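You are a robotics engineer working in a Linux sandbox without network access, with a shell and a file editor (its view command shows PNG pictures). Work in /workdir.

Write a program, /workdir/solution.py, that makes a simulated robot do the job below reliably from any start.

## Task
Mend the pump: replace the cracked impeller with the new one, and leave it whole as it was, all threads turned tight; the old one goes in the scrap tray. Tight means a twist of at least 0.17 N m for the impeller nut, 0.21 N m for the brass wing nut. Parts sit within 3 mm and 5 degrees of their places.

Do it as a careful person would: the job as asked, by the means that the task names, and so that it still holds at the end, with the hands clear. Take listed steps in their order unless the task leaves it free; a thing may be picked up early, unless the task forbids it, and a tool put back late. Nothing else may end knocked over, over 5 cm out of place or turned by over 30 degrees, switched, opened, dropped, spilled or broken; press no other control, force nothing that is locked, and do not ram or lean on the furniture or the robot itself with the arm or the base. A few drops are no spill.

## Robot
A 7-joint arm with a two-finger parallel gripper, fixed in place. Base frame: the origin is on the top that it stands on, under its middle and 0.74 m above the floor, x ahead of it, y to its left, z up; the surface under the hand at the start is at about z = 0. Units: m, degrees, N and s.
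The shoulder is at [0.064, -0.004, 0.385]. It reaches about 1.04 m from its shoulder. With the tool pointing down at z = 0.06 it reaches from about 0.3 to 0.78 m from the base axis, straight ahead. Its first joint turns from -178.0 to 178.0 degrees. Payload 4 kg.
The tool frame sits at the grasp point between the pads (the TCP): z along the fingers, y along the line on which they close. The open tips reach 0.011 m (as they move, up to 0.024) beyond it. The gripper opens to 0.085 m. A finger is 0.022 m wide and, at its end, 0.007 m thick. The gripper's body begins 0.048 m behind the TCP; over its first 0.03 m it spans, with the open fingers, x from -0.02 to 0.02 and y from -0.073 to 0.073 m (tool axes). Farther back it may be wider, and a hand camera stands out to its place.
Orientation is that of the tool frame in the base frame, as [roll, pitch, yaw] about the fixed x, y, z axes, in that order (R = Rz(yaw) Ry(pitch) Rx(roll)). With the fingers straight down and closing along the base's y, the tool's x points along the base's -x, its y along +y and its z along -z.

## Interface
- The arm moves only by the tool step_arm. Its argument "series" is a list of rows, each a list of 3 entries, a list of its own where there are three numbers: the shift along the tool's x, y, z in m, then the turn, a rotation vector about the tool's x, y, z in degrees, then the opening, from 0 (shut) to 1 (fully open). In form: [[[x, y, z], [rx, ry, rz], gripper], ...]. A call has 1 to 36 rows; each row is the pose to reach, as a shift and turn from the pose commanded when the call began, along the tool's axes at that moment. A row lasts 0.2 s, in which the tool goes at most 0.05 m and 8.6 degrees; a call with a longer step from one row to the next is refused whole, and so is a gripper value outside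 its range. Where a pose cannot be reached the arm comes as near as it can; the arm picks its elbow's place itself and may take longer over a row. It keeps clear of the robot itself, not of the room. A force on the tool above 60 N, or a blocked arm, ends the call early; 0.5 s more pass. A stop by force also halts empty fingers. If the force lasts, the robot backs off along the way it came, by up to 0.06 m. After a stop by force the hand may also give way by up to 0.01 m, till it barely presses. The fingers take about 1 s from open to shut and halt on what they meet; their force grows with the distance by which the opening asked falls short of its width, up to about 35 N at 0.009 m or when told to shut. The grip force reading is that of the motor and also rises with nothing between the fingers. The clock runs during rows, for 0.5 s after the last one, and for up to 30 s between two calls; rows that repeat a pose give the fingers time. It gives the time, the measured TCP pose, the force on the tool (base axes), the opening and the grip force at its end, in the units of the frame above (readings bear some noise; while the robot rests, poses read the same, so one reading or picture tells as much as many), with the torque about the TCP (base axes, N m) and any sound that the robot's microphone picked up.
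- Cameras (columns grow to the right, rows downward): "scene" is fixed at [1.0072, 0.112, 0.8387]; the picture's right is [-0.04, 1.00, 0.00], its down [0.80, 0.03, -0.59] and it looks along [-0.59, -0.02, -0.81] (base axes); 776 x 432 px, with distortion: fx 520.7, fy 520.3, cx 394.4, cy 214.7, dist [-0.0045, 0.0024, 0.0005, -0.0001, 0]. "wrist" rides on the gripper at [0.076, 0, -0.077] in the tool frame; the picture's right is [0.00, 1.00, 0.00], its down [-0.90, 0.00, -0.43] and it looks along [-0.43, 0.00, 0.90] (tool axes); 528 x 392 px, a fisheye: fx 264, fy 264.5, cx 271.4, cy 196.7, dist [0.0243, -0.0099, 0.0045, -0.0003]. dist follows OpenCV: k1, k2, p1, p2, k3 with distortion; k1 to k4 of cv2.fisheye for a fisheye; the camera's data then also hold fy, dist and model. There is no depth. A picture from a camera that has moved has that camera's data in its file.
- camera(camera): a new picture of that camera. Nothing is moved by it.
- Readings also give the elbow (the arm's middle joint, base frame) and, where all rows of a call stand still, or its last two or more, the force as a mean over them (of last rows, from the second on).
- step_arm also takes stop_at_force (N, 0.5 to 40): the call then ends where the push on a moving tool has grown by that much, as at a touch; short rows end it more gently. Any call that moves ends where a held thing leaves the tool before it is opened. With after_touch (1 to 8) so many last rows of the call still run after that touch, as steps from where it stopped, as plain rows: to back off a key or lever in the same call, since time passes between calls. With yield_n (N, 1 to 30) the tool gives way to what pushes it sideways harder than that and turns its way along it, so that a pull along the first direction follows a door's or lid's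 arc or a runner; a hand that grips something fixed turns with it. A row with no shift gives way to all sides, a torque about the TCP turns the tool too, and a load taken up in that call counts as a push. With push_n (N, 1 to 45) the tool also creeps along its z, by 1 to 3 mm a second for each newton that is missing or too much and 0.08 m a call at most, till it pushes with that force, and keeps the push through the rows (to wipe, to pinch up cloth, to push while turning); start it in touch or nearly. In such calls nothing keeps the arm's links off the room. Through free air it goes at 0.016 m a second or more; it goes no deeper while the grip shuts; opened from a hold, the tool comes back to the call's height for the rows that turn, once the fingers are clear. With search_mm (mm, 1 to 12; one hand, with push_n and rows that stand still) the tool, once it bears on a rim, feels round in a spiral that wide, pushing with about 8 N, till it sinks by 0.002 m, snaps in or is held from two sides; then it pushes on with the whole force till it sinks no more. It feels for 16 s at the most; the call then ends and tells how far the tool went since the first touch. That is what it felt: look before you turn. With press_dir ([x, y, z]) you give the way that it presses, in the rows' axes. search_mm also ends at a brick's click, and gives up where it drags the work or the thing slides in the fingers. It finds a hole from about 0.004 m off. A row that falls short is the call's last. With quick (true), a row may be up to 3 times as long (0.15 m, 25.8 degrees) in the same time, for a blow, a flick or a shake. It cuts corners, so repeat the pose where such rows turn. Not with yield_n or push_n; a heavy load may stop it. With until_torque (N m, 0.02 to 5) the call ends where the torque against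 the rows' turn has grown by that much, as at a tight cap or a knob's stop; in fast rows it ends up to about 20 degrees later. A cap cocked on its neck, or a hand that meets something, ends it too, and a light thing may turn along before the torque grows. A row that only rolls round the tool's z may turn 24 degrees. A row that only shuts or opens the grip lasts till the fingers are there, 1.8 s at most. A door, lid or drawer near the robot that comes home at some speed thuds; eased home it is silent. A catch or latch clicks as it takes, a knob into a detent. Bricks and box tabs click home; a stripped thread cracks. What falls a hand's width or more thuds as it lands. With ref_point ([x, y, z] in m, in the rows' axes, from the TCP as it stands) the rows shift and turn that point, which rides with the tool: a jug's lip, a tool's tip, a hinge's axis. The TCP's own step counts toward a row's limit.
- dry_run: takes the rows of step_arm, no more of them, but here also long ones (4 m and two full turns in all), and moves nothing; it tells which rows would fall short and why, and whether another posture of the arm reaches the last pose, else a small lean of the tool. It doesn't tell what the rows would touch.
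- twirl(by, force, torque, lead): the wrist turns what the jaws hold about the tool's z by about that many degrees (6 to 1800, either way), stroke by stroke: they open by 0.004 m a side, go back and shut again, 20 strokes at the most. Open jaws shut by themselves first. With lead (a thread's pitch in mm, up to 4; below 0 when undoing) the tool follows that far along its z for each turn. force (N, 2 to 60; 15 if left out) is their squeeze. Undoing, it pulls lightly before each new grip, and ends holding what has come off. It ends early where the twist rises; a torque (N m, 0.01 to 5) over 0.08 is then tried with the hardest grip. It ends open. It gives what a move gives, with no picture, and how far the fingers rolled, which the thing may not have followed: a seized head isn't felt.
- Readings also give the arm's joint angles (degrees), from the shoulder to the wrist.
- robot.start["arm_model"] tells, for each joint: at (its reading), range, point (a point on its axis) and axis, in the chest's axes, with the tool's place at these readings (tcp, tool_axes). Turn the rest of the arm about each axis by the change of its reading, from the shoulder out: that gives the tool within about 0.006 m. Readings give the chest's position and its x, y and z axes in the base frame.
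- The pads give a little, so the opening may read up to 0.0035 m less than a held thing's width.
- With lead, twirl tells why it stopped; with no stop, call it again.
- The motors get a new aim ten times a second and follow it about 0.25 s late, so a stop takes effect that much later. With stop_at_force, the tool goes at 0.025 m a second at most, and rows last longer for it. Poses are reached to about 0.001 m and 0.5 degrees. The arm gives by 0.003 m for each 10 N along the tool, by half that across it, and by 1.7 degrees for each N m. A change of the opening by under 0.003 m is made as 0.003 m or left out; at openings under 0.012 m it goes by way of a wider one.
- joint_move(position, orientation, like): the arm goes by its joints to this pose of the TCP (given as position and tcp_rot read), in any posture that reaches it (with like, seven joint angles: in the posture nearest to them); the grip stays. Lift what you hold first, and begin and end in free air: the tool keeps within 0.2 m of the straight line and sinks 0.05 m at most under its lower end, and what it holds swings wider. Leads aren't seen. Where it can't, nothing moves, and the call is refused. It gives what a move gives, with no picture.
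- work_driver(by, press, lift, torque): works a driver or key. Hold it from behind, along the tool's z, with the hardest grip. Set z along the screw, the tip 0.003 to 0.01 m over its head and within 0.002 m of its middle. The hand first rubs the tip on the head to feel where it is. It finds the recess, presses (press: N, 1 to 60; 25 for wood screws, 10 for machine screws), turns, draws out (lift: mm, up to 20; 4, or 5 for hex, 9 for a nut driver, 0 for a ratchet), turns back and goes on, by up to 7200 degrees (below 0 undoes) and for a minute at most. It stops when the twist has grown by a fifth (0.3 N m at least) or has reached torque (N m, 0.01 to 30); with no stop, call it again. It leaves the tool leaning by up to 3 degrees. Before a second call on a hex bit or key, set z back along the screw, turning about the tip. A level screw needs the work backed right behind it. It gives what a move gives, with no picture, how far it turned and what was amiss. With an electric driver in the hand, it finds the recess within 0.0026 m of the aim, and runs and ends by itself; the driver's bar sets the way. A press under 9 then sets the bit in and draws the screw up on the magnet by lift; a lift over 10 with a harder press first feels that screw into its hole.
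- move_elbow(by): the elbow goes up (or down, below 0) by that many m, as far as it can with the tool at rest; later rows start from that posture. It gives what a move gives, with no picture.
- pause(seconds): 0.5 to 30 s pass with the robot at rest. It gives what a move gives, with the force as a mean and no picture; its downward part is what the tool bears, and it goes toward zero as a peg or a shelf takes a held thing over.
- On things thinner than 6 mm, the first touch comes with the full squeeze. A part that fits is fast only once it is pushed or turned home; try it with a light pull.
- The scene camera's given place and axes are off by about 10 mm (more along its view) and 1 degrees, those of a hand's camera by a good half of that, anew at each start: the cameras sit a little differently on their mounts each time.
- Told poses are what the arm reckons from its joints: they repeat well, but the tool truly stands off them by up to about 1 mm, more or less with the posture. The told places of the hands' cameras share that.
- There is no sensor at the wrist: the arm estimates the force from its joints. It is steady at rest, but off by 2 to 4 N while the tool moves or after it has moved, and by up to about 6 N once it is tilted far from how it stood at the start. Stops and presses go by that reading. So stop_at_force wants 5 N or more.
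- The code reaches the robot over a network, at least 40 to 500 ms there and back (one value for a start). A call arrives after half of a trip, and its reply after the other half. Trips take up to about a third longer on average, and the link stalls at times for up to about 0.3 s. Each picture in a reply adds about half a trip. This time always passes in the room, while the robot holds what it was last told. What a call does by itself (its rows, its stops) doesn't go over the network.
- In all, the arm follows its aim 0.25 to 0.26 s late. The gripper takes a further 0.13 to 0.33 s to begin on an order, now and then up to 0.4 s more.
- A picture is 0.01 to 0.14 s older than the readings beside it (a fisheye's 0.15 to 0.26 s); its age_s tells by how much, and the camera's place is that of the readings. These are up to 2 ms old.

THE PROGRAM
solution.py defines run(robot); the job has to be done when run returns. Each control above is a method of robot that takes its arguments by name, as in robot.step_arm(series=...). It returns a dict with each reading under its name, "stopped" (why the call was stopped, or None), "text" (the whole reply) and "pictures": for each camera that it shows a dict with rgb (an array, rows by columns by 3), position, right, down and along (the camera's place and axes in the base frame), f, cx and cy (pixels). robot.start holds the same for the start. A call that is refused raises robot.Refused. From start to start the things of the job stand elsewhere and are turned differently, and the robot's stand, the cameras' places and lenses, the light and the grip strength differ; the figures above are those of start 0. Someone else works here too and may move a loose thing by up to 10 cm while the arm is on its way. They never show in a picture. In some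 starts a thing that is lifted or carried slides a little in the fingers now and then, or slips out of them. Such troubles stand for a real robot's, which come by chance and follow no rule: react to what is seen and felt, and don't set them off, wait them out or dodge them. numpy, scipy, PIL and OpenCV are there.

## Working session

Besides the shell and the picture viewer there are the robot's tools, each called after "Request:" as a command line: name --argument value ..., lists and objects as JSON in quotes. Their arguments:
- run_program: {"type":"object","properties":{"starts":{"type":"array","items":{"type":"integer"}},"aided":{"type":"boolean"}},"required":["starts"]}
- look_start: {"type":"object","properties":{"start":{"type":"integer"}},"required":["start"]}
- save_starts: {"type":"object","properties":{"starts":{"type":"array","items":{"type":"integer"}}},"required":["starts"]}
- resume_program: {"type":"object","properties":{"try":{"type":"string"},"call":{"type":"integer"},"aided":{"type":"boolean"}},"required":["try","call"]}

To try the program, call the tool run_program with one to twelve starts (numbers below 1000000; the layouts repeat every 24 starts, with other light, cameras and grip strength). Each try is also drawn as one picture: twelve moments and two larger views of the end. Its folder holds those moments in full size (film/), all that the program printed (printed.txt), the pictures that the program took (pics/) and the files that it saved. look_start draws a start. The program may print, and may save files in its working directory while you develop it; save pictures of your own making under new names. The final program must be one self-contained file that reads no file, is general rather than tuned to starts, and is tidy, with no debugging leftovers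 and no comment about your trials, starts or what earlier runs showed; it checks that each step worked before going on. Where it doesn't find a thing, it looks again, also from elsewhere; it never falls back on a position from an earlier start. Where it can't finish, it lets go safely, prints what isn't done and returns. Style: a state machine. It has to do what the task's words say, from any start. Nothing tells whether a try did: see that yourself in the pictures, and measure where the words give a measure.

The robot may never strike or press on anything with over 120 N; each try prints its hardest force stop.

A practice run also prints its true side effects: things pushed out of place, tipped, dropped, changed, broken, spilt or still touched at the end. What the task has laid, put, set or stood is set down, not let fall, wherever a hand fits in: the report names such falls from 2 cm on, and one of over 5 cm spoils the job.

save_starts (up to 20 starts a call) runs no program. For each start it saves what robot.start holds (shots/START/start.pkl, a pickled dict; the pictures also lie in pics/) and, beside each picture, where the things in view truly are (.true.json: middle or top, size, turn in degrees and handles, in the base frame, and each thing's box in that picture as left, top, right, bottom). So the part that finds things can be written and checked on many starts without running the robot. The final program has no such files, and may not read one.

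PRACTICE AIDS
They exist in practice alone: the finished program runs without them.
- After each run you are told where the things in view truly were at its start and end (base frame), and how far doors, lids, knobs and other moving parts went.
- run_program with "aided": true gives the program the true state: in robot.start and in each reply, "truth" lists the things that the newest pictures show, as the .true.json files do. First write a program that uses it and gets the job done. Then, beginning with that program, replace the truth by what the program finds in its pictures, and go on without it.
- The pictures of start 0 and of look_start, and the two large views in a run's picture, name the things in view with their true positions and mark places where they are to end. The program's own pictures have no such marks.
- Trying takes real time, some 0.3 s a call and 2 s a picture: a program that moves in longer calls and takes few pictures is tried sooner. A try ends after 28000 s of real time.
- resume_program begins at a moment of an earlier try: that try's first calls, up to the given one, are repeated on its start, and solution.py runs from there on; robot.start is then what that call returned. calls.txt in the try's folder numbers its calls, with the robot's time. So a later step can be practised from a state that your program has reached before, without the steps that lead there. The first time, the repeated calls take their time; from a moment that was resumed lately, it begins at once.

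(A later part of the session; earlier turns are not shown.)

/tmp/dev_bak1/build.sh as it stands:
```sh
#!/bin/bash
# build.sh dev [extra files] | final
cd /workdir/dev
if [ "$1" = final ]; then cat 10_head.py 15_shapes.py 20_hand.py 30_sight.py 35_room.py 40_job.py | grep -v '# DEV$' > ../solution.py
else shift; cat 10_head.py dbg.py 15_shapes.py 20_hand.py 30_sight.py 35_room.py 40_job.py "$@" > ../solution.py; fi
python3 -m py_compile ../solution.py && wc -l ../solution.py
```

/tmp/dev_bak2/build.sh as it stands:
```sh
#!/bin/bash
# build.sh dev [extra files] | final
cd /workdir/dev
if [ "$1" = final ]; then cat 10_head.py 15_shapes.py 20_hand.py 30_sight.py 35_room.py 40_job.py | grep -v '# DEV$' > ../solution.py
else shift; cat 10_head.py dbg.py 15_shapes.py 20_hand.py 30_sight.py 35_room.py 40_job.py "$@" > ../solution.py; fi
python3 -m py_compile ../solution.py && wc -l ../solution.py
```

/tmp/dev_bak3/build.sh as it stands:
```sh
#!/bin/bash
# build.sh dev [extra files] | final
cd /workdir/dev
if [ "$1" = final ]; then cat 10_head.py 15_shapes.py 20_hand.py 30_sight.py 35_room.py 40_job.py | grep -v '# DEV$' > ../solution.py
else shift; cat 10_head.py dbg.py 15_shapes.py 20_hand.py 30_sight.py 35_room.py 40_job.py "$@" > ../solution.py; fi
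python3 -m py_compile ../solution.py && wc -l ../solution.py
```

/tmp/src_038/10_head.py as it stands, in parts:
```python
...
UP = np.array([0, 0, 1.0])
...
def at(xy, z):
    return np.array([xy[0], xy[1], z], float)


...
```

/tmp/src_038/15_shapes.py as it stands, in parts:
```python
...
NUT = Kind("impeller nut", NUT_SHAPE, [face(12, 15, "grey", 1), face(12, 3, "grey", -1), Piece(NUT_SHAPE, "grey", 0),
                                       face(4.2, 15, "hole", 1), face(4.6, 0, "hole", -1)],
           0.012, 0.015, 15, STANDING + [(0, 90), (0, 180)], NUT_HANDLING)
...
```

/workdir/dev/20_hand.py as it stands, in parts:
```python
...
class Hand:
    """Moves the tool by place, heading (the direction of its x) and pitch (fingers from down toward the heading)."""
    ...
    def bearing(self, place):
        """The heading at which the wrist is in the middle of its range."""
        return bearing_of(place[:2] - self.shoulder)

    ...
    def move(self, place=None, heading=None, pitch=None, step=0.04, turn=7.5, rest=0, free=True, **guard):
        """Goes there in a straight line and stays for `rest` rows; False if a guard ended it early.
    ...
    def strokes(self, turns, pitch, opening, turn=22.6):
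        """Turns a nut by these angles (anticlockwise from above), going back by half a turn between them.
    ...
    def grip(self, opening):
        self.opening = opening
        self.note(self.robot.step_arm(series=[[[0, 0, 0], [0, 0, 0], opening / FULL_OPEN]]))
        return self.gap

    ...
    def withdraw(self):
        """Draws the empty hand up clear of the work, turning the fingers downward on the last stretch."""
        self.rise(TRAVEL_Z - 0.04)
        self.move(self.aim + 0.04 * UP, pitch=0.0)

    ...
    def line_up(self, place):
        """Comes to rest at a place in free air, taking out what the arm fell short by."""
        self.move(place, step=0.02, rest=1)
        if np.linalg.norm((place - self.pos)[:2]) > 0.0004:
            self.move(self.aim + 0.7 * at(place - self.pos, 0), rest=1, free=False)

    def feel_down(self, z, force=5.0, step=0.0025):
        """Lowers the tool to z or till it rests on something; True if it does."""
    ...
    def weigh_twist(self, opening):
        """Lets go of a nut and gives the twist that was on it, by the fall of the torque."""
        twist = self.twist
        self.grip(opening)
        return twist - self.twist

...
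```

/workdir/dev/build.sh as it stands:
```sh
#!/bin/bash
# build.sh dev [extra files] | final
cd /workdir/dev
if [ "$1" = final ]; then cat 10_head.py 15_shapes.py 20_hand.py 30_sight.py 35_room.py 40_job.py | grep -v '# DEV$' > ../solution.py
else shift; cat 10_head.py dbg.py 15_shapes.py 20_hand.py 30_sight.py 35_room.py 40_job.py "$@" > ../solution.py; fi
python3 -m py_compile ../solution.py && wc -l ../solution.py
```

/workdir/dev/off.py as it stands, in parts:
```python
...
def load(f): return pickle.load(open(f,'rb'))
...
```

Request:
run_program --starts '[216,217,218,219,220,221,222,223,224,225,226,227]'

```text
start 216: the program ran to its end; ended at 1203 s after 375 calls; force stops 0; side effects: none; picture: runs/043_start216/film.png
truly, at the start (base frame, m): impeller middle [0.319, 0.01, 0.013], turned -90.0 degrees; pump housing middle [0.48, 0.142, 0.104], turned 45.0 degrees; impeller nut middle [0.468, 0.154, 0.116], turned 45.0 degrees; brass wing nut middle [0.424, 0.11, 0.12], turned 45.0 degrees; brass wing nut middle [0.512, 0.198, 0.12], turned 45.0 degrees; scrap tray inside top [0.641, 0.334, 0.004], turned 41.0 degrees; drain pump leaflet middle [0.286, 0.367, 0.133], turned 29.0 degrees; pump motor middle [0.462, 0.16, 0.061], turned 45.0 degrees
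truly, at the end (base frame, m): pump housing middle [0.48, 0.141, 0.104], turned 45.0 degrees; impeller nut middle [0.468, 0.154, 0.116], turned -175.0 degrees; brass wing nut middle [0.424, 0.11, 0.12], turned -71.0 degrees; brass wing nut middle [0.512, 0.197, 0.12], turned -58.0 degrees; cracked impeller middle [0.641, 0.334, 0.017], turned 60.0 degrees; scrap tray inside top [0.641, 0.334, 0.004], turned 41.0 degrees; pump motor middle [0.462, 0.159, 0.061], turned 45.0 degrees; drain pump leaflet middle [0.286, 0.367, 0.133], turned 29.0 degrees; scrap tray middle [0.641, 0.334, 0.016], turned 41.0 degrees
The cracked impeller is in the scrap tray.
The pump is mended and tight.

start 217: the program ran to its end; ended at 1194 s after 379 calls; force stops 0; side effects: none; picture: runs/043_start217/film.png
truly, at the start (base frame, m): impeller middle [0.376, -0.135, 0.013], turned -4.0 degrees; pump housing middle [0.551, 0.142, 0.104], turned 45.0 degrees; impeller nut middle [0.539, 0.154, 0.116], turned 45.0 degrees; brass wing nut middle [0.495, 0.11, 0.12], turned 45.0 degrees; brass wing nut middle [0.583, 0.198, 0.12], turned 45.0 degrees; scrap tray inside top [0.712, 0.334, 0.004], turned 41.0 degrees; drain pump leaflet middle [0.429, 0.456, 0.133], turned 32.0 degrees; pump motor middle [0.533, 0.16, 0.061], turned 45.0 degrees; scrap tray middle [0.712, 0.334, 0.016], turned 41.0 degrees
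truly, at the end (base frame, m): impeller middle [0.539, 0.154, 0.096], turned 45.0 degrees; pump housing middle [0.551, 0.143, 0.104], turned 45.0 degrees; impeller nut middle [0.538, 0.154, 0.116], turned -157.0 degrees; brass wing nut middle [0.495, 0.11, 0.12], turned -80.0 degrees; brass wing nut middle [0.582, 0.198, 0.12], turned -67.0 degrees; cracked impeller middle [0.713, 0.336, 0.017], turned 57.0 degrees; scrap tray inside top [0.712, 0.334, 0.004], turned 41.0 degrees; pump motor middle [0.533, 0.16, 0.061], turned 45.0 degrees; drain pump leaflet middle [0.429, 0.456, 0.133], turned 32.0 degrees; scrap tray middle [0.712, 0.334, 0.016], turned 41.0 degrees
The cracked impeller is in the scrap tray.
The pump is mended and tight.

start 218: the program ran to its end; ended at 1289 s after 386 calls; force stops 0; side effects: none; picture: runs/043_start218/film.png
truly, at the start (base frame, m): impeller middle [0.423, 0.078, 0.013], turned -37.0 degrees; pump housing middle [0.516, 0.177, 0.104], turned 45.0 degrees; brass wing nut middle [0.46, 0.146, 0.12], turned 45.0 degrees; brass wing nut middle [0.547, 0.233, 0.12], turned 45.0 degrees; scrap tray inside top [0.677, 0.37, 0.004], turned 41.0 degrees; drain pump leaflet middle [0.264, 0.3, 0.133], turned 42.0 degrees
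truly, at the end (base frame, m): pump housing middle [0.516, 0.178, 0.104], turned 44.0 degrees; impeller nut middle [0.504, 0.19, 0.116], turned -170.0 degrees; brass wing nut middle [0.459, 0.147, 0.12], turned -70.0 degrees; brass wing nut middle [0.548, 0.233, 0.12], turned -62.0 degrees; cracked impeller middle [0.678, 0.371, 0.017], turned 61.0 degrees; scrap tray inside top [0.677, 0.37, 0.004], turned 41.0 degrees; pump motor middle [0.498, 0.196, 0.061], turned 44.0 degrees; drain pump leaflet middle [0.264, 0.3, 0.133], turned 42.0 degrees; scrap tray middle [0.677, 0.37, 0.016], turned 41.0 degrees
The cracked impeller is in the scrap tray.
The pump is mended and tight.

start 219: the program ran to its end; ended at 1221 s after 383 calls; force stops 0; side effects: none; picture: runs/043_start219/film.png
truly, at the start (base frame, m): impeller middle [0.507, -0.059, 0.013], turned 67.0 degrees; pump housing middle [0.551, 0.142, 0.104], turned 45.0 degrees; brass wing nut middle [0.495, 0.11, 0.12], turned 45.0 degrees; brass wing nut middle [0.583, 0.198, 0.12], turned 45.0 degrees; scrap tray inside top [0.712, 0.334, 0.004], turned 41.0 degrees; drain pump leaflet middle [0.402, 0.426, 0.133], turned 48.0 degrees; pump motor middle [0.533, 0.16, 0.061], turned 45.0 degrees
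truly, at the end (base frame, m): pump housing middle [0.552, 0.142, 0.104], turned 45.0 degrees; impeller nut middle [0.539, 0.154, 0.116], turned -155.0 degrees; brass wing nut middle [0.495, 0.11, 0.12], turned -74.0 degrees; brass wing nut middle [0.582, 0.198, 0.12], turned -73.0 degrees; cracked impeller middle [0.714, 0.335, 0.017], turned 57.0 degrees; scrap tray inside top [0.712, 0.334, 0.004], turned 41.0 degrees; pump motor middle [0.533, 0.16, 0.061], turned 45.0 degrees; drain pump leaflet middle [0.402, 0.426, 0.133], turned 48.0 degrees; scrap tray middle [0.712, 0.334, 0.016], turned 41.0 degrees
The cracked impeller is in the scrap tray.
The pump is mended and tight.

start 220: the program ran to its end; ended at 1234 s after 376 calls; force stops 0; side effects: none; picture: runs/043_start220/film.png
truly, at the start (base frame, m): impeller middle [0.371, 0.125, 0.013], turned -174.0 degrees; pump housing middle [0.48, 0.213, 0.104], turned 45.0 degrees; impeller nut middle [0.468, 0.225, 0.116], turned 45.0 degrees; brass wing nut middle [0.424, 0.181, 0.12], turned 45.0 degrees; brass wing nut middle [0.512, 0.269, 0.12], turned 45.0 degrees; scrap tray inside top [0.641, 0.405, 0.004], turned 41.0 degrees
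truly, at the end (base frame, m): pump housing middle [0.481, 0.213, 0.104], turned 45.0 degrees; impeller nut middle [0.468, 0.225, 0.116], turned -150.0 degrees; brass wing nut middle [0.424, 0.181, 0.12], turned -55.0 degrees; brass wing nut middle [0.511, 0.269, 0.12], turned -51.0 degrees; cracked impeller middle [0.641, 0.406, 0.017], turned 65.0 degrees; scrap tray inside top [0.641, 0.405, 0.004], turned 41.0 degrees; pump motor middle [0.462, 0.231, 0.061], turned 45.0 degrees; drain pump leaflet middle [0.352, 0.493, 0.133], turned 42.0 degrees; scrap tray middle [0.641, 0.405, 0.016], turned 41.0 degrees
The cracked impeller is in the scrap tray.
The pump is mended and tight.

start 221: the program ran to its end; ended at 1235 s after 382 calls; force stops 0; side effects: none; picture: runs/043_start221/film.png
truly, at the start (base frame, m): impeller middle [0.449, 0.386, 0.013], turned 178.0 degrees; pump housing middle [0.339, 0.49, 0.104], turned 90.0 degrees; impeller nut middle [0.322, 0.49, 0.116], turned 90.0 degrees; brass wing nut middle [0.322, 0.428, 0.12], turned 90.0 degrees; brass wing nut middle [0.322, 0.552, 0.12], turned 90.0 degrees; scrap tray inside top [0.317, 0.74, 0.004], turned 86.0 degrees; pump motor middle [0.314, 0.49, 0.061], turned 90.0 degrees
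truly, at the end (base frame, m): pump housing middle [0.338, 0.491, 0.104], turned 90.0 degrees; impeller nut middle [0.321, 0.49, 0.116], turned -107.0 degrees; brass wing nut middle [0.322, 0.428, 0.12], turned -36.0 degrees; brass wing nut middle [0.321, 0.552, 0.12], turned -30.0 degrees; cracked impeller middle [0.319, 0.747, 0.017], turned 101.0 degrees; scrap tray inside top [0.317, 0.74, 0.004], turned 86.0 degrees; pump motor middle [0.313, 0.49, 0.061], turned 90.0 degrees; drain pump leaflet middle [0.03, 0.55, 0.133], turned 80.0 degrees; scrap tray middle [0.317, 0.74, 0.016], turned 86.0 degrees
The cracked impeller is in the scrap tray.
The pump is mended and tight.

start 222: the program ran to its end; ended at 1191 s after 380 calls; force stops 0; side effects: none; picture: runs/043_start222/film.png
truly, at the start (base frame, m): impeller middle [0.455, -0.136, 0.013], turned 37.0 degrees; pump housing middle [0.551, 0.142, 0.104], turned 45.0 degrees; impeller nut middle [0.539, 0.154, 0.116], turned 45.0 degrees; brass wing nut middle [0.495, 0.11, 0.12], turned 45.0 degrees; brass wing nut middle [0.583, 0.198, 0.12], turned 45.0 degrees; scrap tray inside top [0.712, 0.334, 0.004], turned 41.0 degrees; pump motor middle [0.533, 0.16, 0.061], turned 45.0 degrees; drain pump leaflet middle [0.316, 0.376, 0.133], turned 44.0 degrees; scrap tray middle [0.712, 0.334, 0.016], turned 41.0 degrees
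truly, at the end (base frame, m): pump housing middle [0.551, 0.143, 0.104], turned 44.0 degrees; impeller nut middle [0.539, 0.155, 0.116], turned -161.0 degrees; brass wing nut middle [0.494, 0.112, 0.12], turned -67.0 degrees; brass wing nut middle [0.583, 0.198, 0.12], turned -67.0 degrees; cracked impeller middle [0.714, 0.337, 0.017], turned 57.0 degrees; scrap tray inside top [0.712, 0.334, 0.004], turned 41.0 degrees; pump motor middle [0.533, 0.16, 0.061], turned 44.0 degrees; drain pump leaflet middle [0.316, 0.376, 0.133], turned 44.0 degrees; scrap tray middle [0.712, 0.334, 0.016], turned 41.0 degrees
The cracked impeller is in the scrap tray.
The pump is mended and tight.

start 223: the program ran to its end; ended at 1345 s after 390 calls; force stops 0; side effects: none; picture: runs/043_start223/film.png
truly, at the start (base frame, m): impeller middle [0.428, -0.069, 0.013], turned -74.0 degrees; pump housing middle [0.551, 0.142, 0.104], turned 45.0 degrees; impeller nut middle [0.539, 0.154, 0.116], turned 45.0 degrees; brass wing nut middle [0.495, 0.11, 0.12], turned 45.0 degrees; brass wing nut middle [0.583, 0.198, 0.12], turned 45.0 degrees; scrap tray inside top [0.712, 0.334, 0.004], turned 41.0 degrees; pump motor middle [0.533, 0.16, 0.061], turned 45.0 degrees
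truly, at the end (base frame, m): impeller middle [0.539, 0.154, 0.096], turned -76.0 degrees; pump housing middle [0.551, 0.142, 0.104], turned 45.0 degrees; impeller nut middle [0.539, 0.154, 0.116], turned -164.0 degrees; brass wing nut middle [0.495, 0.11, 0.12], turned -84.0 degrees; brass wing nut middle [0.583, 0.198, 0.12], turned -67.0 degrees; cracked impeller middle [0.713, 0.335, 0.017], turned 57.0 degrees; scrap tray inside top [0.712, 0.334, 0.004], turned 41.0 degrees; pump motor middle [0.533, 0.16, 0.061], turned 45.0 degrees; drain pump leaflet middle [0.358, 0.353, 0.133], turned 64.0 degrees; scrap tray middle [0.712, 0.334, 0.016], turned 41.0 degrees
The cracked impeller is in the scrap tray.
Trouble in build: the fingers missed the new impeller
The pump is mended and tight.

start 224: the program ran to its end; ended at 1309 s after 419 calls; force stops 0; side effects: none; picture: runs/043_start224/film.png
truly, at the start (base frame, m): impeller middle [0.14, -0.22, 0.013], turned 28.0 degrees; pump housing middle [0.49, -0.289, 0.104], turned 0.0 degrees; impeller nut middle [0.49, -0.272, 0.116], turned 0.0 degrees; brass wing nut middle [0.428, -0.272, 0.12], turned 0.0 degrees; brass wing nut middle [0.552, -0.272, 0.12], turned 0.0 degrees; scrap tray inside top [0.74, -0.267, 0.004], turned -4.0 degrees; pump motor middle [0.49, -0.264, 0.061], turned 0.0 degrees; drain pump leaflet middle [0.588, 0.045, 0.133], turned -5.0 degrees
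truly, at the end (base frame, m): pump housing middle [0.489, -0.289, 0.104], turned -1.0 degrees; impeller nut middle [0.49, -0.272, 0.116], turned 96.0 degrees; brass wing nut middle [0.428, -0.272, 0.12], turned -125.0 degrees; brass wing nut middle [0.552, -0.273, 0.12], turned -117.0 degrees; cracked impeller middle [0.742, -0.267, 0.017], turned 9.0 degrees; scrap tray inside top [0.74, -0.267, 0.004], turned -4.0 degrees; pump motor middle [0.49, -0.264, 0.061], turned -1.0 degrees; scrap tray middle [0.74, -0.267, 0.016], turned -4.0 degrees; drain pump leaflet middle [0.588, 0.045, 0.133], turned -5.0 degrees
Trouble in strip: the move ended early: stopped in row 5: the held thing left the tool
The cracked impeller is in the scrap tray.
The pump is mended and tight.

start 225: the program ran to its end; ended at 1333 s after 380 calls; force stops 0; side effects: none; picture: runs/043_start225/film.png
truly, at the start (base frame, m): impeller middle [0.416, 0.327, 0.013], turned -69.0 degrees; pump housing middle [0.289, 0.39, 0.104], turned 90.0 degrees; impeller nut middle [0.272, 0.39, 0.116], turned 90.0 degrees; brass wing nut middle [0.272, 0.328, 0.12], turned 90.0 degrees; brass wing nut middle [0.272, 0.452, 0.12], turned 90.0 degrees; scrap tray inside top [0.293, 0.549, 0.004], turned -3.0 degrees; pump motor middle [0.264, 0.39, 0.061], turned 90.0 degrees
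truly, at the end (base frame, m): pump housing middle [0.291, 0.39, 0.104], turned 90.0 degrees; impeller nut middle [0.273, 0.39, 0.116], turned -119.0 degrees; brass wing nut middle [0.272, 0.328, 0.12], turned -31.0 degrees; brass wing nut middle [0.273, 0.452, 0.12], turned -17.0 degrees; cracked impeller middle [0.293, 0.55, 0.017], turned 97.0 degrees; scrap tray inside top [0.293, 0.549, 0.004], turned -3.0 degrees; pump motor middle [0.265, 0.39, 0.061], turned 90.0 degrees; scrap tray middle [0.293, 0.549, 0.016], turned -3.0 degrees; drain pump leaflet middle [-0.026, 0.465, 0.133], turned 94.0 degrees
The cracked impeller is in the scrap tray.
The pump is mended and tight.

start 226: the program ran to its end; ended at 1388 s after 459 calls; force stops 0; side effects: none; picture: runs/043_start226/film.png
truly, at the start (base frame, m): impeller middle [0.357, -0.112, 0.013], turned -14.0 degrees; pump housing middle [0.49, -0.089, 0.104], turned 0.0 degrees; impeller nut middle [0.49, -0.072, 0.116], turned 0.0 degrees; brass wing nut middle [0.428, -0.072, 0.12], turned 0.0 degrees; brass wing nut middle [0.552, -0.072, 0.12], turned 0.0 degrees; scrap tray inside top [0.74, -0.067, 0.004], turned -4.0 degrees; pump motor middle [0.49, -0.064, 0.061], turned 0.0 degrees
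truly, at the end (base frame, m): pump housing middle [0.491, -0.088, 0.104], turned 0.0 degrees; impeller nut middle [0.49, -0.071, 0.116], turned 177.0 degrees; brass wing nut middle [0.428, -0.072, 0.12], turned -102.0 degrees; brass wing nut middle [0.552, -0.071, 0.12], turned -96.0 degrees; cracked impeller middle [0.741, -0.066, 0.017], turned 24.0 degrees; scrap tray inside top [0.74, -0.067, 0.004], turned -4.0 degrees; pump motor middle [0.49, -0.063, 0.061], turned 0.0 degrees; scrap tray middle [0.74, -0.067, 0.016], turned -4.0 degrees; drain pump leaflet middle [0.36, 0.296, 0.133], turned -8.0 degrees
Trouble in strip: the move ended early: stopped in row 9: the held thing left the tool
The cracked impeller is in the scrap tray.
Trouble in build: the fingers missed the new impeller
Trouble in build: the move ended early: stopped in row 5: the held thing left the tool
The pump is mended and tight.

start 227: the program ran to its end; ended at 1359 s after 423 calls; force stops 0; side effects: none; picture: runs/043_start227/film.png
truly, at the start (base frame, m): impeller middle [0.335, 0.332, 0.013], turned 126.0 degrees; pump housing middle [0.289, 0.49, 0.104], turned 90.0 degrees; impeller nut middle [0.272, 0.49, 0.116], turned 90.0 degrees; brass wing nut middle [0.272, 0.428, 0.12], turned 90.0 degrees; brass wing nut middle [0.272, 0.552, 0.12], turned 90.0 degrees; scrap tray inside top [0.267, 0.74, 0.004], turned 86.0 degrees; pump motor middle [0.264, 0.49, 0.061], turned 90.0 degrees
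truly, at the end (base frame, m): pump housing middle [0.289, 0.49, 0.104], turned 90.0 degrees; impeller nut middle [0.272, 0.49, 0.116], turned 147.0 degrees; brass wing nut middle [0.272, 0.428, 0.12], turned -31.0 degrees; brass wing nut middle [0.272, 0.552, 0.12], turned -19.0 degrees; cracked impeller middle [0.269, 0.742, 0.017], turned 104.0 degrees; scrap tray inside top [0.267, 0.74, 0.004], turned 86.0 degrees; pump motor middle [0.264, 0.49, 0.061], turned 90.0 degrees; scrap tray middle [0.267, 0.74, 0.016], turned 86.0 degrees; drain pump leaflet middle [-0.056, 0.463, 0.133], turned 106.0 degrees
The cracked impeller is in the scrap tray.
The pump is mended and tight.
```

```bash
cd /workdir && ls runs/043_start220 runs/038_start204 | head -30; cat dev/check.py; cat dev/t_twist.py | head -40; cat dev/sheet.py | head -30; python3 - <<'EOF'
from PIL import Image, ImageDraw
import numpy as np
W,H=480,300
sheet=Image.new('RGB',(W*3,H*4))
for k,s in enumerate(range(216,228)):
    im=Image.open(f'/workdir/runs/043_start{s}/film.png').convert('RGB')
    im=im.crop((640,600,1280,1000)).resize((W,H),Image.LANCZOS)
    ImageDraw.Draw(im).text((4,4),str(s),fill=(255,255,255))
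    sheet.paste(im,(k%3*W,k//3*H))
sheet.save('/tmp/ends_043.png')
EOF
ls runs/043_start220/film runs/043_start220/pics | head -40
```

```text
runs/038_start204:
calls.txt
film
film.png
pics
printed.txt
solution.py

runs/043_start220:
calls.txt
film
film.png
pics
printed.txt
solution.py


# ---- practice only: undoes each finished thread in small steps and logs the twist
def _probe(self, part):
    hand, h = self.hand, part.kind.handling
    if part.kind is WING: part.pose = self.eye.on_seat(self.eye.pump_views, part).pose
    part.pose = upright(self.eye.seat_of(part).place, part.seat[2], yaw_of(part.pose))
    self.grasp(part, self.seat_lift(part))
    out = []
    for k in range(14):
        hand.strokes([4], 0, h.thread.opening, 2)
        twist, rot = hand.twist, hand.rot
        hand.grip(h.gap + 0.009)
        out.append((round(hand.twist - twist, 2), round(-Rotation.from_matrix(rot @ hand.rot.T).as_rotvec(degrees=True)[2] / GIVE_PER_NM, 2)))
    log('PROBE', part.kind.name, [float(o[0]) for o in out], [float(o[1]) for o in out])
    self.load = None
    self.let_go(h.opening)
_build, _inspect = Job.build, Job.inspect
def _b(self):
    part = self.part
    nxt = _build(self)
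    if part.kind is NUT:
        self.eye.check_pump(); _probe(self, part)
    return nxt
def _i(self):
    nxt = _inspect(self)
    for w in self.wings: _probe(self, w)
    return nxt
Job.build, Job.inspect = _b, _i
import glob,re,pickle,numpy as np,cv2
pts=[]; ex=[]
for d in sorted(glob.glob('/workdir/runs/02[4-9]_*')+glob.glob('/workdir/runs/03[05]_*')):
    L=open(d+'/log.txt').read().split('\n')
    if sum(l.startswith('  inspect') for l in L)<2: continue
    truth=pickle.load(open(sorted(glob.glob(d+'/*_v.pkl'))[-1],'rb')).get('truth',[])
    ws=[t for t in truth if t['name']=='brass wing nut']
    if len(ws)!=2: continue
    blocks=[];cur=[];g=None
    for l in L:
        if l.startswith('    twist '): cur.append([float(x) for x in l.split()[1:3]])
        if l.startswith('  twists'): blocks.append((cur,eval(l[9:]))); cur=[]
    sv=[l for l in L if l.startswith('survey')][-1]; yaw=float(sv.split(']')[1].split()[0]); place=np.array(re.search(r'\[(.*?)\]',sv).group(1).split(),float)
    ws.sort(key=lambda t:np.array(t['centre'][:2])@[np.cos(np.radians(yaw)),np.sin(np.radians(yaw))])
    for t,(raw,tw) in zip(ws,blocks[-2:]):
        b=np.degrees(np.arctan2(t['centre'][1],t['centre'][0]-0.06))
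        extra=(b+135-t['yaw'])%180
        steps=[7 if max(tw[:k+1])>0.1 else 18 for k in range(len(tw)-1)]
        turned=2040+sum(steps)-2160
        ex.append((extra,turned,tw[-1],d[-12:]))
        a=extra-np.append(np.cumsum(steps[::-1])[::-1][1:],0)
        pts+=[(x,r[0],r[1],k==len(raw)-1) for k,(x,r) in enumerate(zip(a,raw))]
pts=np.array(pts); np.save('/tmp/tw.npy',pts)
print(len(ex),'extra',np.sort([round(e[0]) for e in ex]))
print('commanded - extra',np.sort([round(e[1]-e[0]) for e in ex]))
for lo in range(-30,75,5):
    m=(pts[:,0]>=lo)&(pts[:,0]<lo+5)
    if m.any(): print(lo,m.sum(),'torque %.2f sd %.2f  spring %.2f'%(pts[m,1].mean(),pts[m,1].std(),pts[m,2].mean()),'no-spring',np.round(pts[m&(abs(pts[:,2])<.1),1],2)[:12])
import sys,pickle,cv2,numpy as np
def sheet(files,out,cols=3,scale=1.0,crop=None,gamma=1.0):
    ims=[]
    for f in files:
        if f.endswith('.pkl'):
            o=pickle.load(open(f,'rb')); im=list(o['pictures'].values())[-1]['rgb'][:,:,::-1].copy()
        else: im=cv2.imread(f)
        if crop: im=im[crop[1]:crop[3],crop[0]:crop[2]]
        im=cv2.resize(im,None,fx=scale,fy=scale,interpolation=cv2.INTER_CUBIC if scale>1 else cv2.INTER_AREA)
        if gamma!=1: im=(255*(im/255.)**gamma).astype(np.uint8)
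        cv2.putText(im,f.split('/')[-1][:-4],(5,18),0,0.6,(0,255,255),1); ims.append(im)
    h=max(i.shape[0] for i in ims); w=max(i.shape[1] for i in ims)
    ims=[cv2.copyMakeBorder(i,0,h-i.shape[0],0,w-i.shape[1],0) for i in ims]
    while len(ims)%cols: ims.append(np.zeros_like(ims[0]))
    cv2.imwrite(out,np.vstack([np.hstack(ims[i:i+cols]) for i in range(0,len(ims),cols)]))
if __name__=='__main__':
    import argparse
    a=argparse.ArgumentParser(); a.add_argument('files',nargs='+'); a.add_argument('-o',default='v/s.png'); a.add_argument('-c',type=int,default=3); a.add_argument('-s',type=float,default=1); a.add_argument('-g',type=float,default=1); a.add_argument('--crop',type=int,nargs=4)
    a=a.parse_args(); sheet(a.files,a.o,a.c,a.s,a.crop,a.g)
runs/043_start220/film:
00_0s.png
01_32s.png
02_82s.png
03_139s.png
04_209s.png
05_264s.png
06_385s.png
07_495s.png
08_684s.png
09_852s.png
10_1130s.png
11_1234s.png

runs/043_start220/pics:
000_scene.json
000_scene.png
000_wrist.json
000_wrist.png
005_wrist.json
005_wrist.png
009_wrist.json
009_wrist.png
011_wrist.json
011_wrist.png
014_wrist.json
014_wrist.png
018_wrist.json
018_wrist.png
020_wrist.json
020_wrist.png
023_wrist.json
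023_wrist.png
027_wrist.json
027_wrist.png
030_wrist.json
030_wrist.png
069_wrist.json
069_wrist.png
072_wrist.json
```

```bash
cd /workdir && python3 - <<'EOF'
import numpy as np
W={216:[(.424,.11,-71),(.512,.197,-58)],217:[(.495,.11,-80),(.582,.198,-67)],218:[(.459,.147,-70),(.548,.233,-62)],
219:[(.495,.11,-74),(.582,.198,-73)],220:[(.424,.181,-55),(.511,.269,-51)],221:[(.322,.428,-36),(.321,.552,-30)],
222:[(.494,.112,-67),(.583,.198,-67)],223:[(.495,.11,-84),(.583,.198,-67)],224:[(.428,-.272,-125),(.552,-.273,-117)],
225:[(.272,.328,-31),(.273,.452,-17)],226:[(.428,-.072,-102),(.552,-.071,-96)],227:[(.272,.428,-31),(.272,.552,-19)]}
for s,ws in W.items():
    print(s,[round((np.degrees(np.arctan2(y,x-.06))+135-t)%180) for x,y,t in ws])
pts=np.load('/tmp/tw.npy')
for lo in range(5,60,5):
    m=(pts[:,0]>=lo)&(pts[:,0]<lo+5)
    if m.any(): print('past seat',lo,'n',m.sum(),'torque %.2f sd %.2f'%(pts[m,1].mean(),pts[m,1].std()))
N={216:(.468,.154,-175),217:(.538,.154,-157),218:(.504,.19,-170),219:(.539,.154,-155),220:(.468,.225,-150),221:(.321,.49,-107),222:(.539,.155,-161),223:(.539,.154,-164),224:(.49,-.272,96),225:(.273,.39,-119),226:(.49,-.071,177),227:(.272,.49,147)}
print({s:round((np.degrees(np.arctan2(y,x-.06))+135-t)%360) for s,(x,y,t) in N.items()})
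EOF
cmp solution.py runs/043_start227/solution.py && echo "solution.py is the tested file"; cp solution.py /tmp/final_043.py; cp solution.py dev/final_043.txt
```

```text
216 [43, 37]
217 [49, 43]
218 [45, 43]
219 [43, 49]
220 [36, 37]
221 [50, 50]
222 [36, 43]
223 [53, 43]
224 [44, 43]
225 [43, 37]
226 [46, 43]
227 [50, 43]
past seat 5 n 13 torque 0.08 sd 0.04
past seat 10 n 14 torque 0.12 sd 0.06
past seat 15 n 23 torque 0.13 sd 0.08
past seat 20 n 84 torque 0.22 sd 0.09
past seat 25 n 74 torque 0.30 sd 0.09
past seat 30 n 30 torque 0.35 sd 0.09
past seat 35 n 70 torque 0.41 sd 0.09
past seat 40 n 32 torque 0.50 sd 0.10
past seat 45 n 4 torque 0.46 sd 0.15
past seat 50 n 4 torque 0.57 sd 0.14
past seat 55 n 1 torque 0.59 sd 0.00
{216: 331, 217: 310, 218: 328, 219: 308, 220: 314, 221: 304, 222: 314, 223: 317, 224: 7, 225: 315, 226: 309, 227: 55}
solution.py is the tested file
```

View /tmp/ends_043.png

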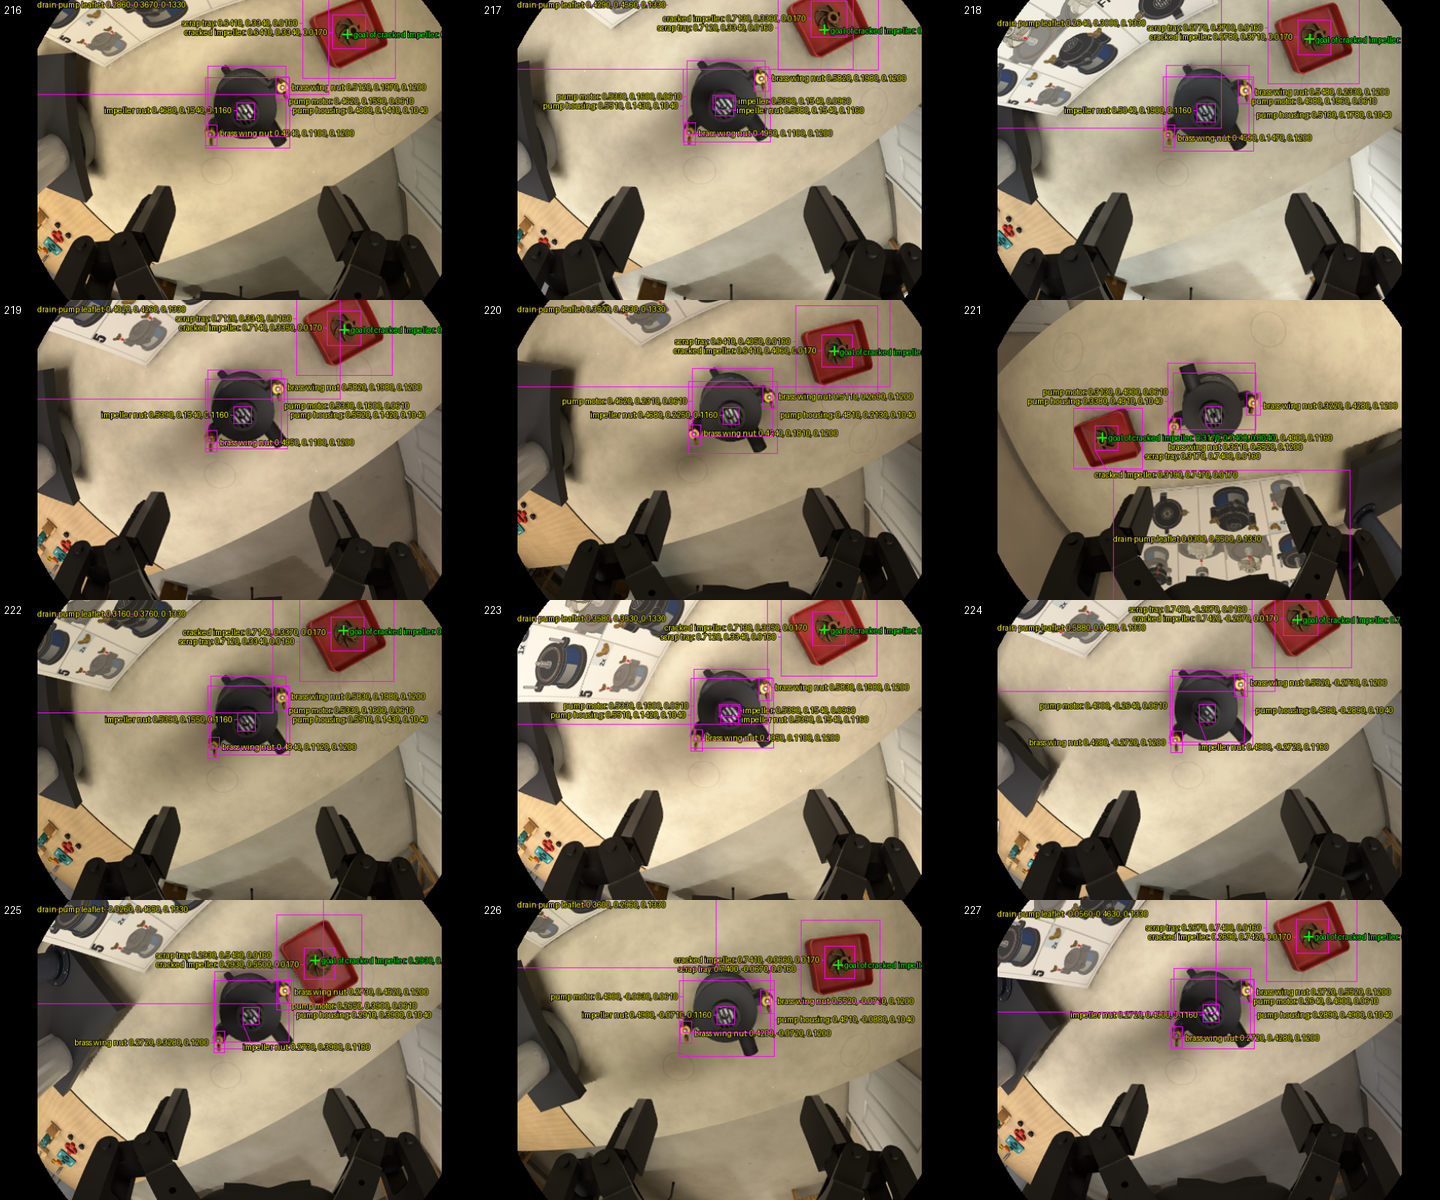

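```bash
cd /workdir && python3 - <<'EOF'
import re
for s in (217,220,224,227):
    L=[l.split() for l in open(f'runs/043_start{s}/calls.txt') if l[0].isdigit()]
    out=[];k=0
    # runs of moves between pictures: first call, count, duration
    start=0
    for i,l in enumerate(L):
        if l[3]=='camera':
            if i-start>=8: out.append(f"{L[start][0]}-{L[i-1][0]}:{i-start}c/{float(L[i-1][1])-float(L[start][1]):.0f}s")
            start=i+1
    print(s,' '.join(out))
EOF
python3 - <<'EOF'
from PIL import Image
a=[Image.open(f'/workdir/runs/043_start{s}/film.png').convert('RGB').crop((0,0,1280,590)) for s in (224,227)]
im=Image.new('RGB',(1280,1180)); im.paste(a[0],(0,0)); im.paste(a[1],(0,590)); im.save('/tmp/two.png')
EOF
```

```text
217 24-49:26c/136s 57-82:26c/135s 90-104:15c/28s 112-136:25c/120s 148-161:14c/26s 173-187:15c/30s 195-240:46c/149s 248-262:15c/29s 270-319:50c/162s 327-375:49c/154s
220 24-50:27c/138s 58-83:26c/138s 94-107:14c/27s 115-138:24c/118s 150-163:14c/27s 175-188:14c/29s 196-244:49c/158s 252-265:14c/29s 273-319:47c/159s 327-372:46c/156s
224 23-48:26c/137s 56-80:25c/136s 88-101:14c/27s 109-132:24c/114s 162-175:14c/26s 187-203:17c/32s 207-220:14c/28s 228-272:45c/157s 280-294:15c/30s 302-354:53c/169s 362-415:54c/168s
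227 24-49:26c/136s 57-83:27c/141s 91-105:15c/30s 113-137:25c/121s 141-160:20c/43s 164-186:23c/50s 199-213:15c/29s 225-239:15c/31s 251-286:36c/138s 294-307:14c/30s 315-364:50c/165s 372-419:48c/167s
```

View /tmp/two.png

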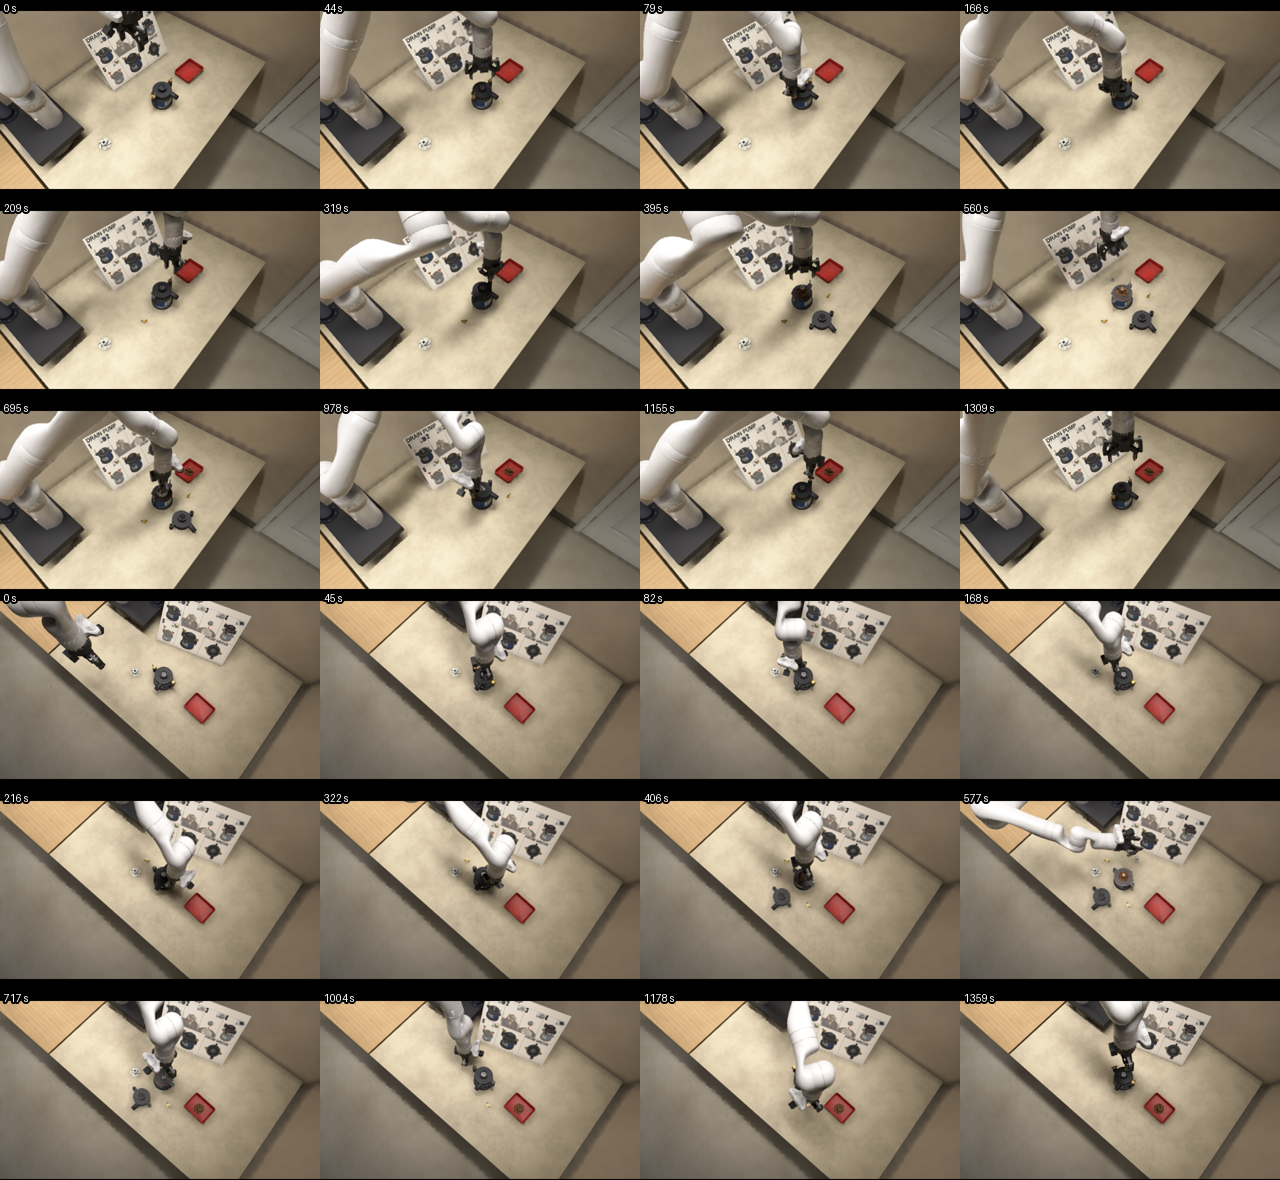

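```bash
cd /workdir && sed -n '250,290p' runs/043_start227/calls.txt | awk '{printf "%s:%s ", $1,$2}'; echo; sed -n '227,276p' runs/043_start224/calls.txt | awk '{printf "%s:%s ", $1,$2}'; echo; cat > dev/probe_nut.py <<'EOF'


def run(robot):
    hand = Hand(robot); h = NUT.handling
    place = at(hand.pos, 0.109 + h.height)
    print('from', hand.pos, hand.gap)
    heading = hand.bearing(place) + 60
    hand.opening = h.opening
    hand.move(heading=heading); hand.line_up(place + 0.03 * UP); hand.feel_down(place[2], 7.0, 0.005)
    print('gap', hand.grip(0), hand.pos)
    out = []
    for k in range(8):
        hand.strokes([-7], 0, h.thread.opening, 5)
        out.append(round(hand.weigh_twist(h.gap + 0.009), 2))
    print('twist on further 7-degree steps', out)
    hand.grip(h.opening); hand.withdraw()
    robot.camera(camera='wrist')
EOF
dev/build.sh dev probe_nut.py
```

```text
250:787.2 251:790.2 252:792.0 253:794.4 254:797.1 255:798.9 256:802.7 257:807.6 258:808.6 259:809.8 260:811.0 261:813.7 262:815.2 263:820.2 264:821.9 265:822.8 266:824.2 267:825.2 268:838.4 269:852.0 270:865.1 271:878.7 272:892.6 273:905.2 274:907.3 275:909.3 276:910.9 277:913.0 278:914.4 279:916.6 280:918.0 281:920.1 282:921.7 283:923.1 284:924.2 285:925.4 286:928.6 287:928.9 288:934.6 289:934.9 290:937.1 
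227:717.9 228:721.6 229:723.9 230:726.6 231:728.2 232:731.9 233:736.2 234:737.1 235:738.1 236:739.2 237:741.5 238:742.8 239:747.4 240:749.0 241:749.9 242:752.0 243:752.8 244:765.9 245:779.8 246:793.0 247:806.6 248:820.1 249:832.7 250:835.8 251:838.4 252:840.5 253:843.0 254:844.2 255:847.0 256:849.5 257:851.5 258:853.1 259:855.0 260:857.1 261:859.2 262:861.3 263:863.3 264:865.0 265:866.9 266:869.0 267:871.0 268:873.1 269:874.4 270:875.5 271:876.5 272:878.8 273:879.0 274:884.6 275:884.8 276:886.8 
1692 ../solution.py
```

Request:
resume_program --try "043_start227" --call 283 --aided true

```text
start 227: the program ran to its end; ended at 963 s after 24 calls; force stops 0; side effects: none; picture: runs/044_start227/film.png
truly, at the start (base frame, m): impeller middle [0.335, 0.332, 0.013], turned 126.0 degrees; pump housing middle [0.289, 0.49, 0.104], turned 90.0 degrees; impeller nut middle [0.272, 0.49, 0.116], turned 90.0 degrees; brass wing nut middle [0.272, 0.428, 0.12], turned 90.0 degrees; brass wing nut middle [0.272, 0.552, 0.12], turned 90.0 degrees; scrap tray inside top [0.267, 0.74, 0.004], turned 86.0 degrees; pump motor middle [0.264, 0.49, 0.061], turned 90.0 degrees
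truly, at the end (base frame, m): impeller middle [0.272, 0.49, 0.096], turned 149.0 degrees; pump housing middle [0.44, 0.458, 0.026], turned 82.0 degrees; impeller nut middle [0.272, 0.49, 0.116], turned 145.0 degrees; brass wing nut middle [0.241, 0.34, 0.01], turned -58.0 degrees; brass wing nut middle [0.362, 0.599, 0.01], turned -117.0 degrees; cracked impeller middle [0.269, 0.742, 0.017], turned 104.0 degrees; scrap tray inside top [0.267, 0.74, 0.004], turned 86.0 degrees; pump motor middle [0.264, 0.49, 0.061], turned 90.0 degrees; scrap tray middle [0.267, 0.74, 0.016], turned 86.0 degrees; drain pump leaflet middle [-0.056, 0.463, 0.133], turned 106.0 degrees
from [0.2714 0.4899 0.1363] 0.0505
gap 0.0236 [0.2719 0.4897 0.1362]
twist on further 7-degree steps [0.34, 0.11, -0.08, 0.12, 0.33, 0.2, 0.11, 0.21]
```

Request:
resume_program --try "043_start224" --call 269 --aided true

```text
start 224: the program ran to its end; ended at 914 s after 25 calls; force stops 0; side effects: none; picture: runs/045_start224/film.png
truly, at the start (base frame, m): impeller middle [0.14, -0.22, 0.013], turned 28.0 degrees; pump housing middle [0.49, -0.289, 0.104], turned 0.0 degrees; impeller nut middle [0.49, -0.272, 0.116], turned 0.0 degrees; brass wing nut middle [0.428, -0.272, 0.12], turned 0.0 degrees; brass wing nut middle [0.552, -0.272, 0.12], turned 0.0 degrees; scrap tray inside top [0.74, -0.267, 0.004], turned -4.0 degrees; pump motor middle [0.49, -0.264, 0.061], turned 0.0 degrees; drain pump leaflet middle [0.588, 0.045, 0.133], turned -5.0 degrees
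truly, at the end (base frame, m): impeller middle [0.491, -0.272, 0.096], turned 114.0 degrees; pump housing middle [0.455, -0.439, 0.026], turned -16.0 degrees; impeller nut middle [0.49, -0.272, 0.116], turned 96.0 degrees; brass wing nut middle [0.341, -0.282, 0.01], turned 135.0 degrees; brass wing nut middle [0.6, -0.362, 0.01], turned 176.0 degrees; cracked impeller middle [0.742, -0.267, 0.017], turned 9.0 degrees; scrap tray inside top [0.74, -0.267, 0.004], turned -4.0 degrees; pump motor middle [0.49, -0.264, 0.061], turned 0.0 degrees; scrap tray middle [0.74, -0.267, 0.016], turned -4.0 degrees; drain pump leaflet middle [0.588, 0.045, 0.133], turned -5.0 degrees
from [ 0.4911 -0.2709  0.1339] 0.05
gap 0.0236 [ 0.4917 -0.2713  0.1371]
twist on further 7-degree steps [0.12, 0.33, 0.27, 0.1, 0.11, 0.52, 0.3, 0.16]
```

```bash
cd /workdir && cp /tmp/final_043.py solution.py && cmp solution.py runs/043_start216/solution.py && echo "restored: solution.py is the tested final file"; python3 -m py_compile solution.py; grep -n -E 'open\(|pickle|truth|# DEV|log\(' solution.py | head; tail -4 solution.py
```

```text
restored: solution.py is the tested final file
467:        self.logs = np.log(cv2.GaussianBlur(picture["rgb"].astype(np.float32), (0, 0), 0.8) + 6)


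def run(robot):
    Job(robot).run()
```

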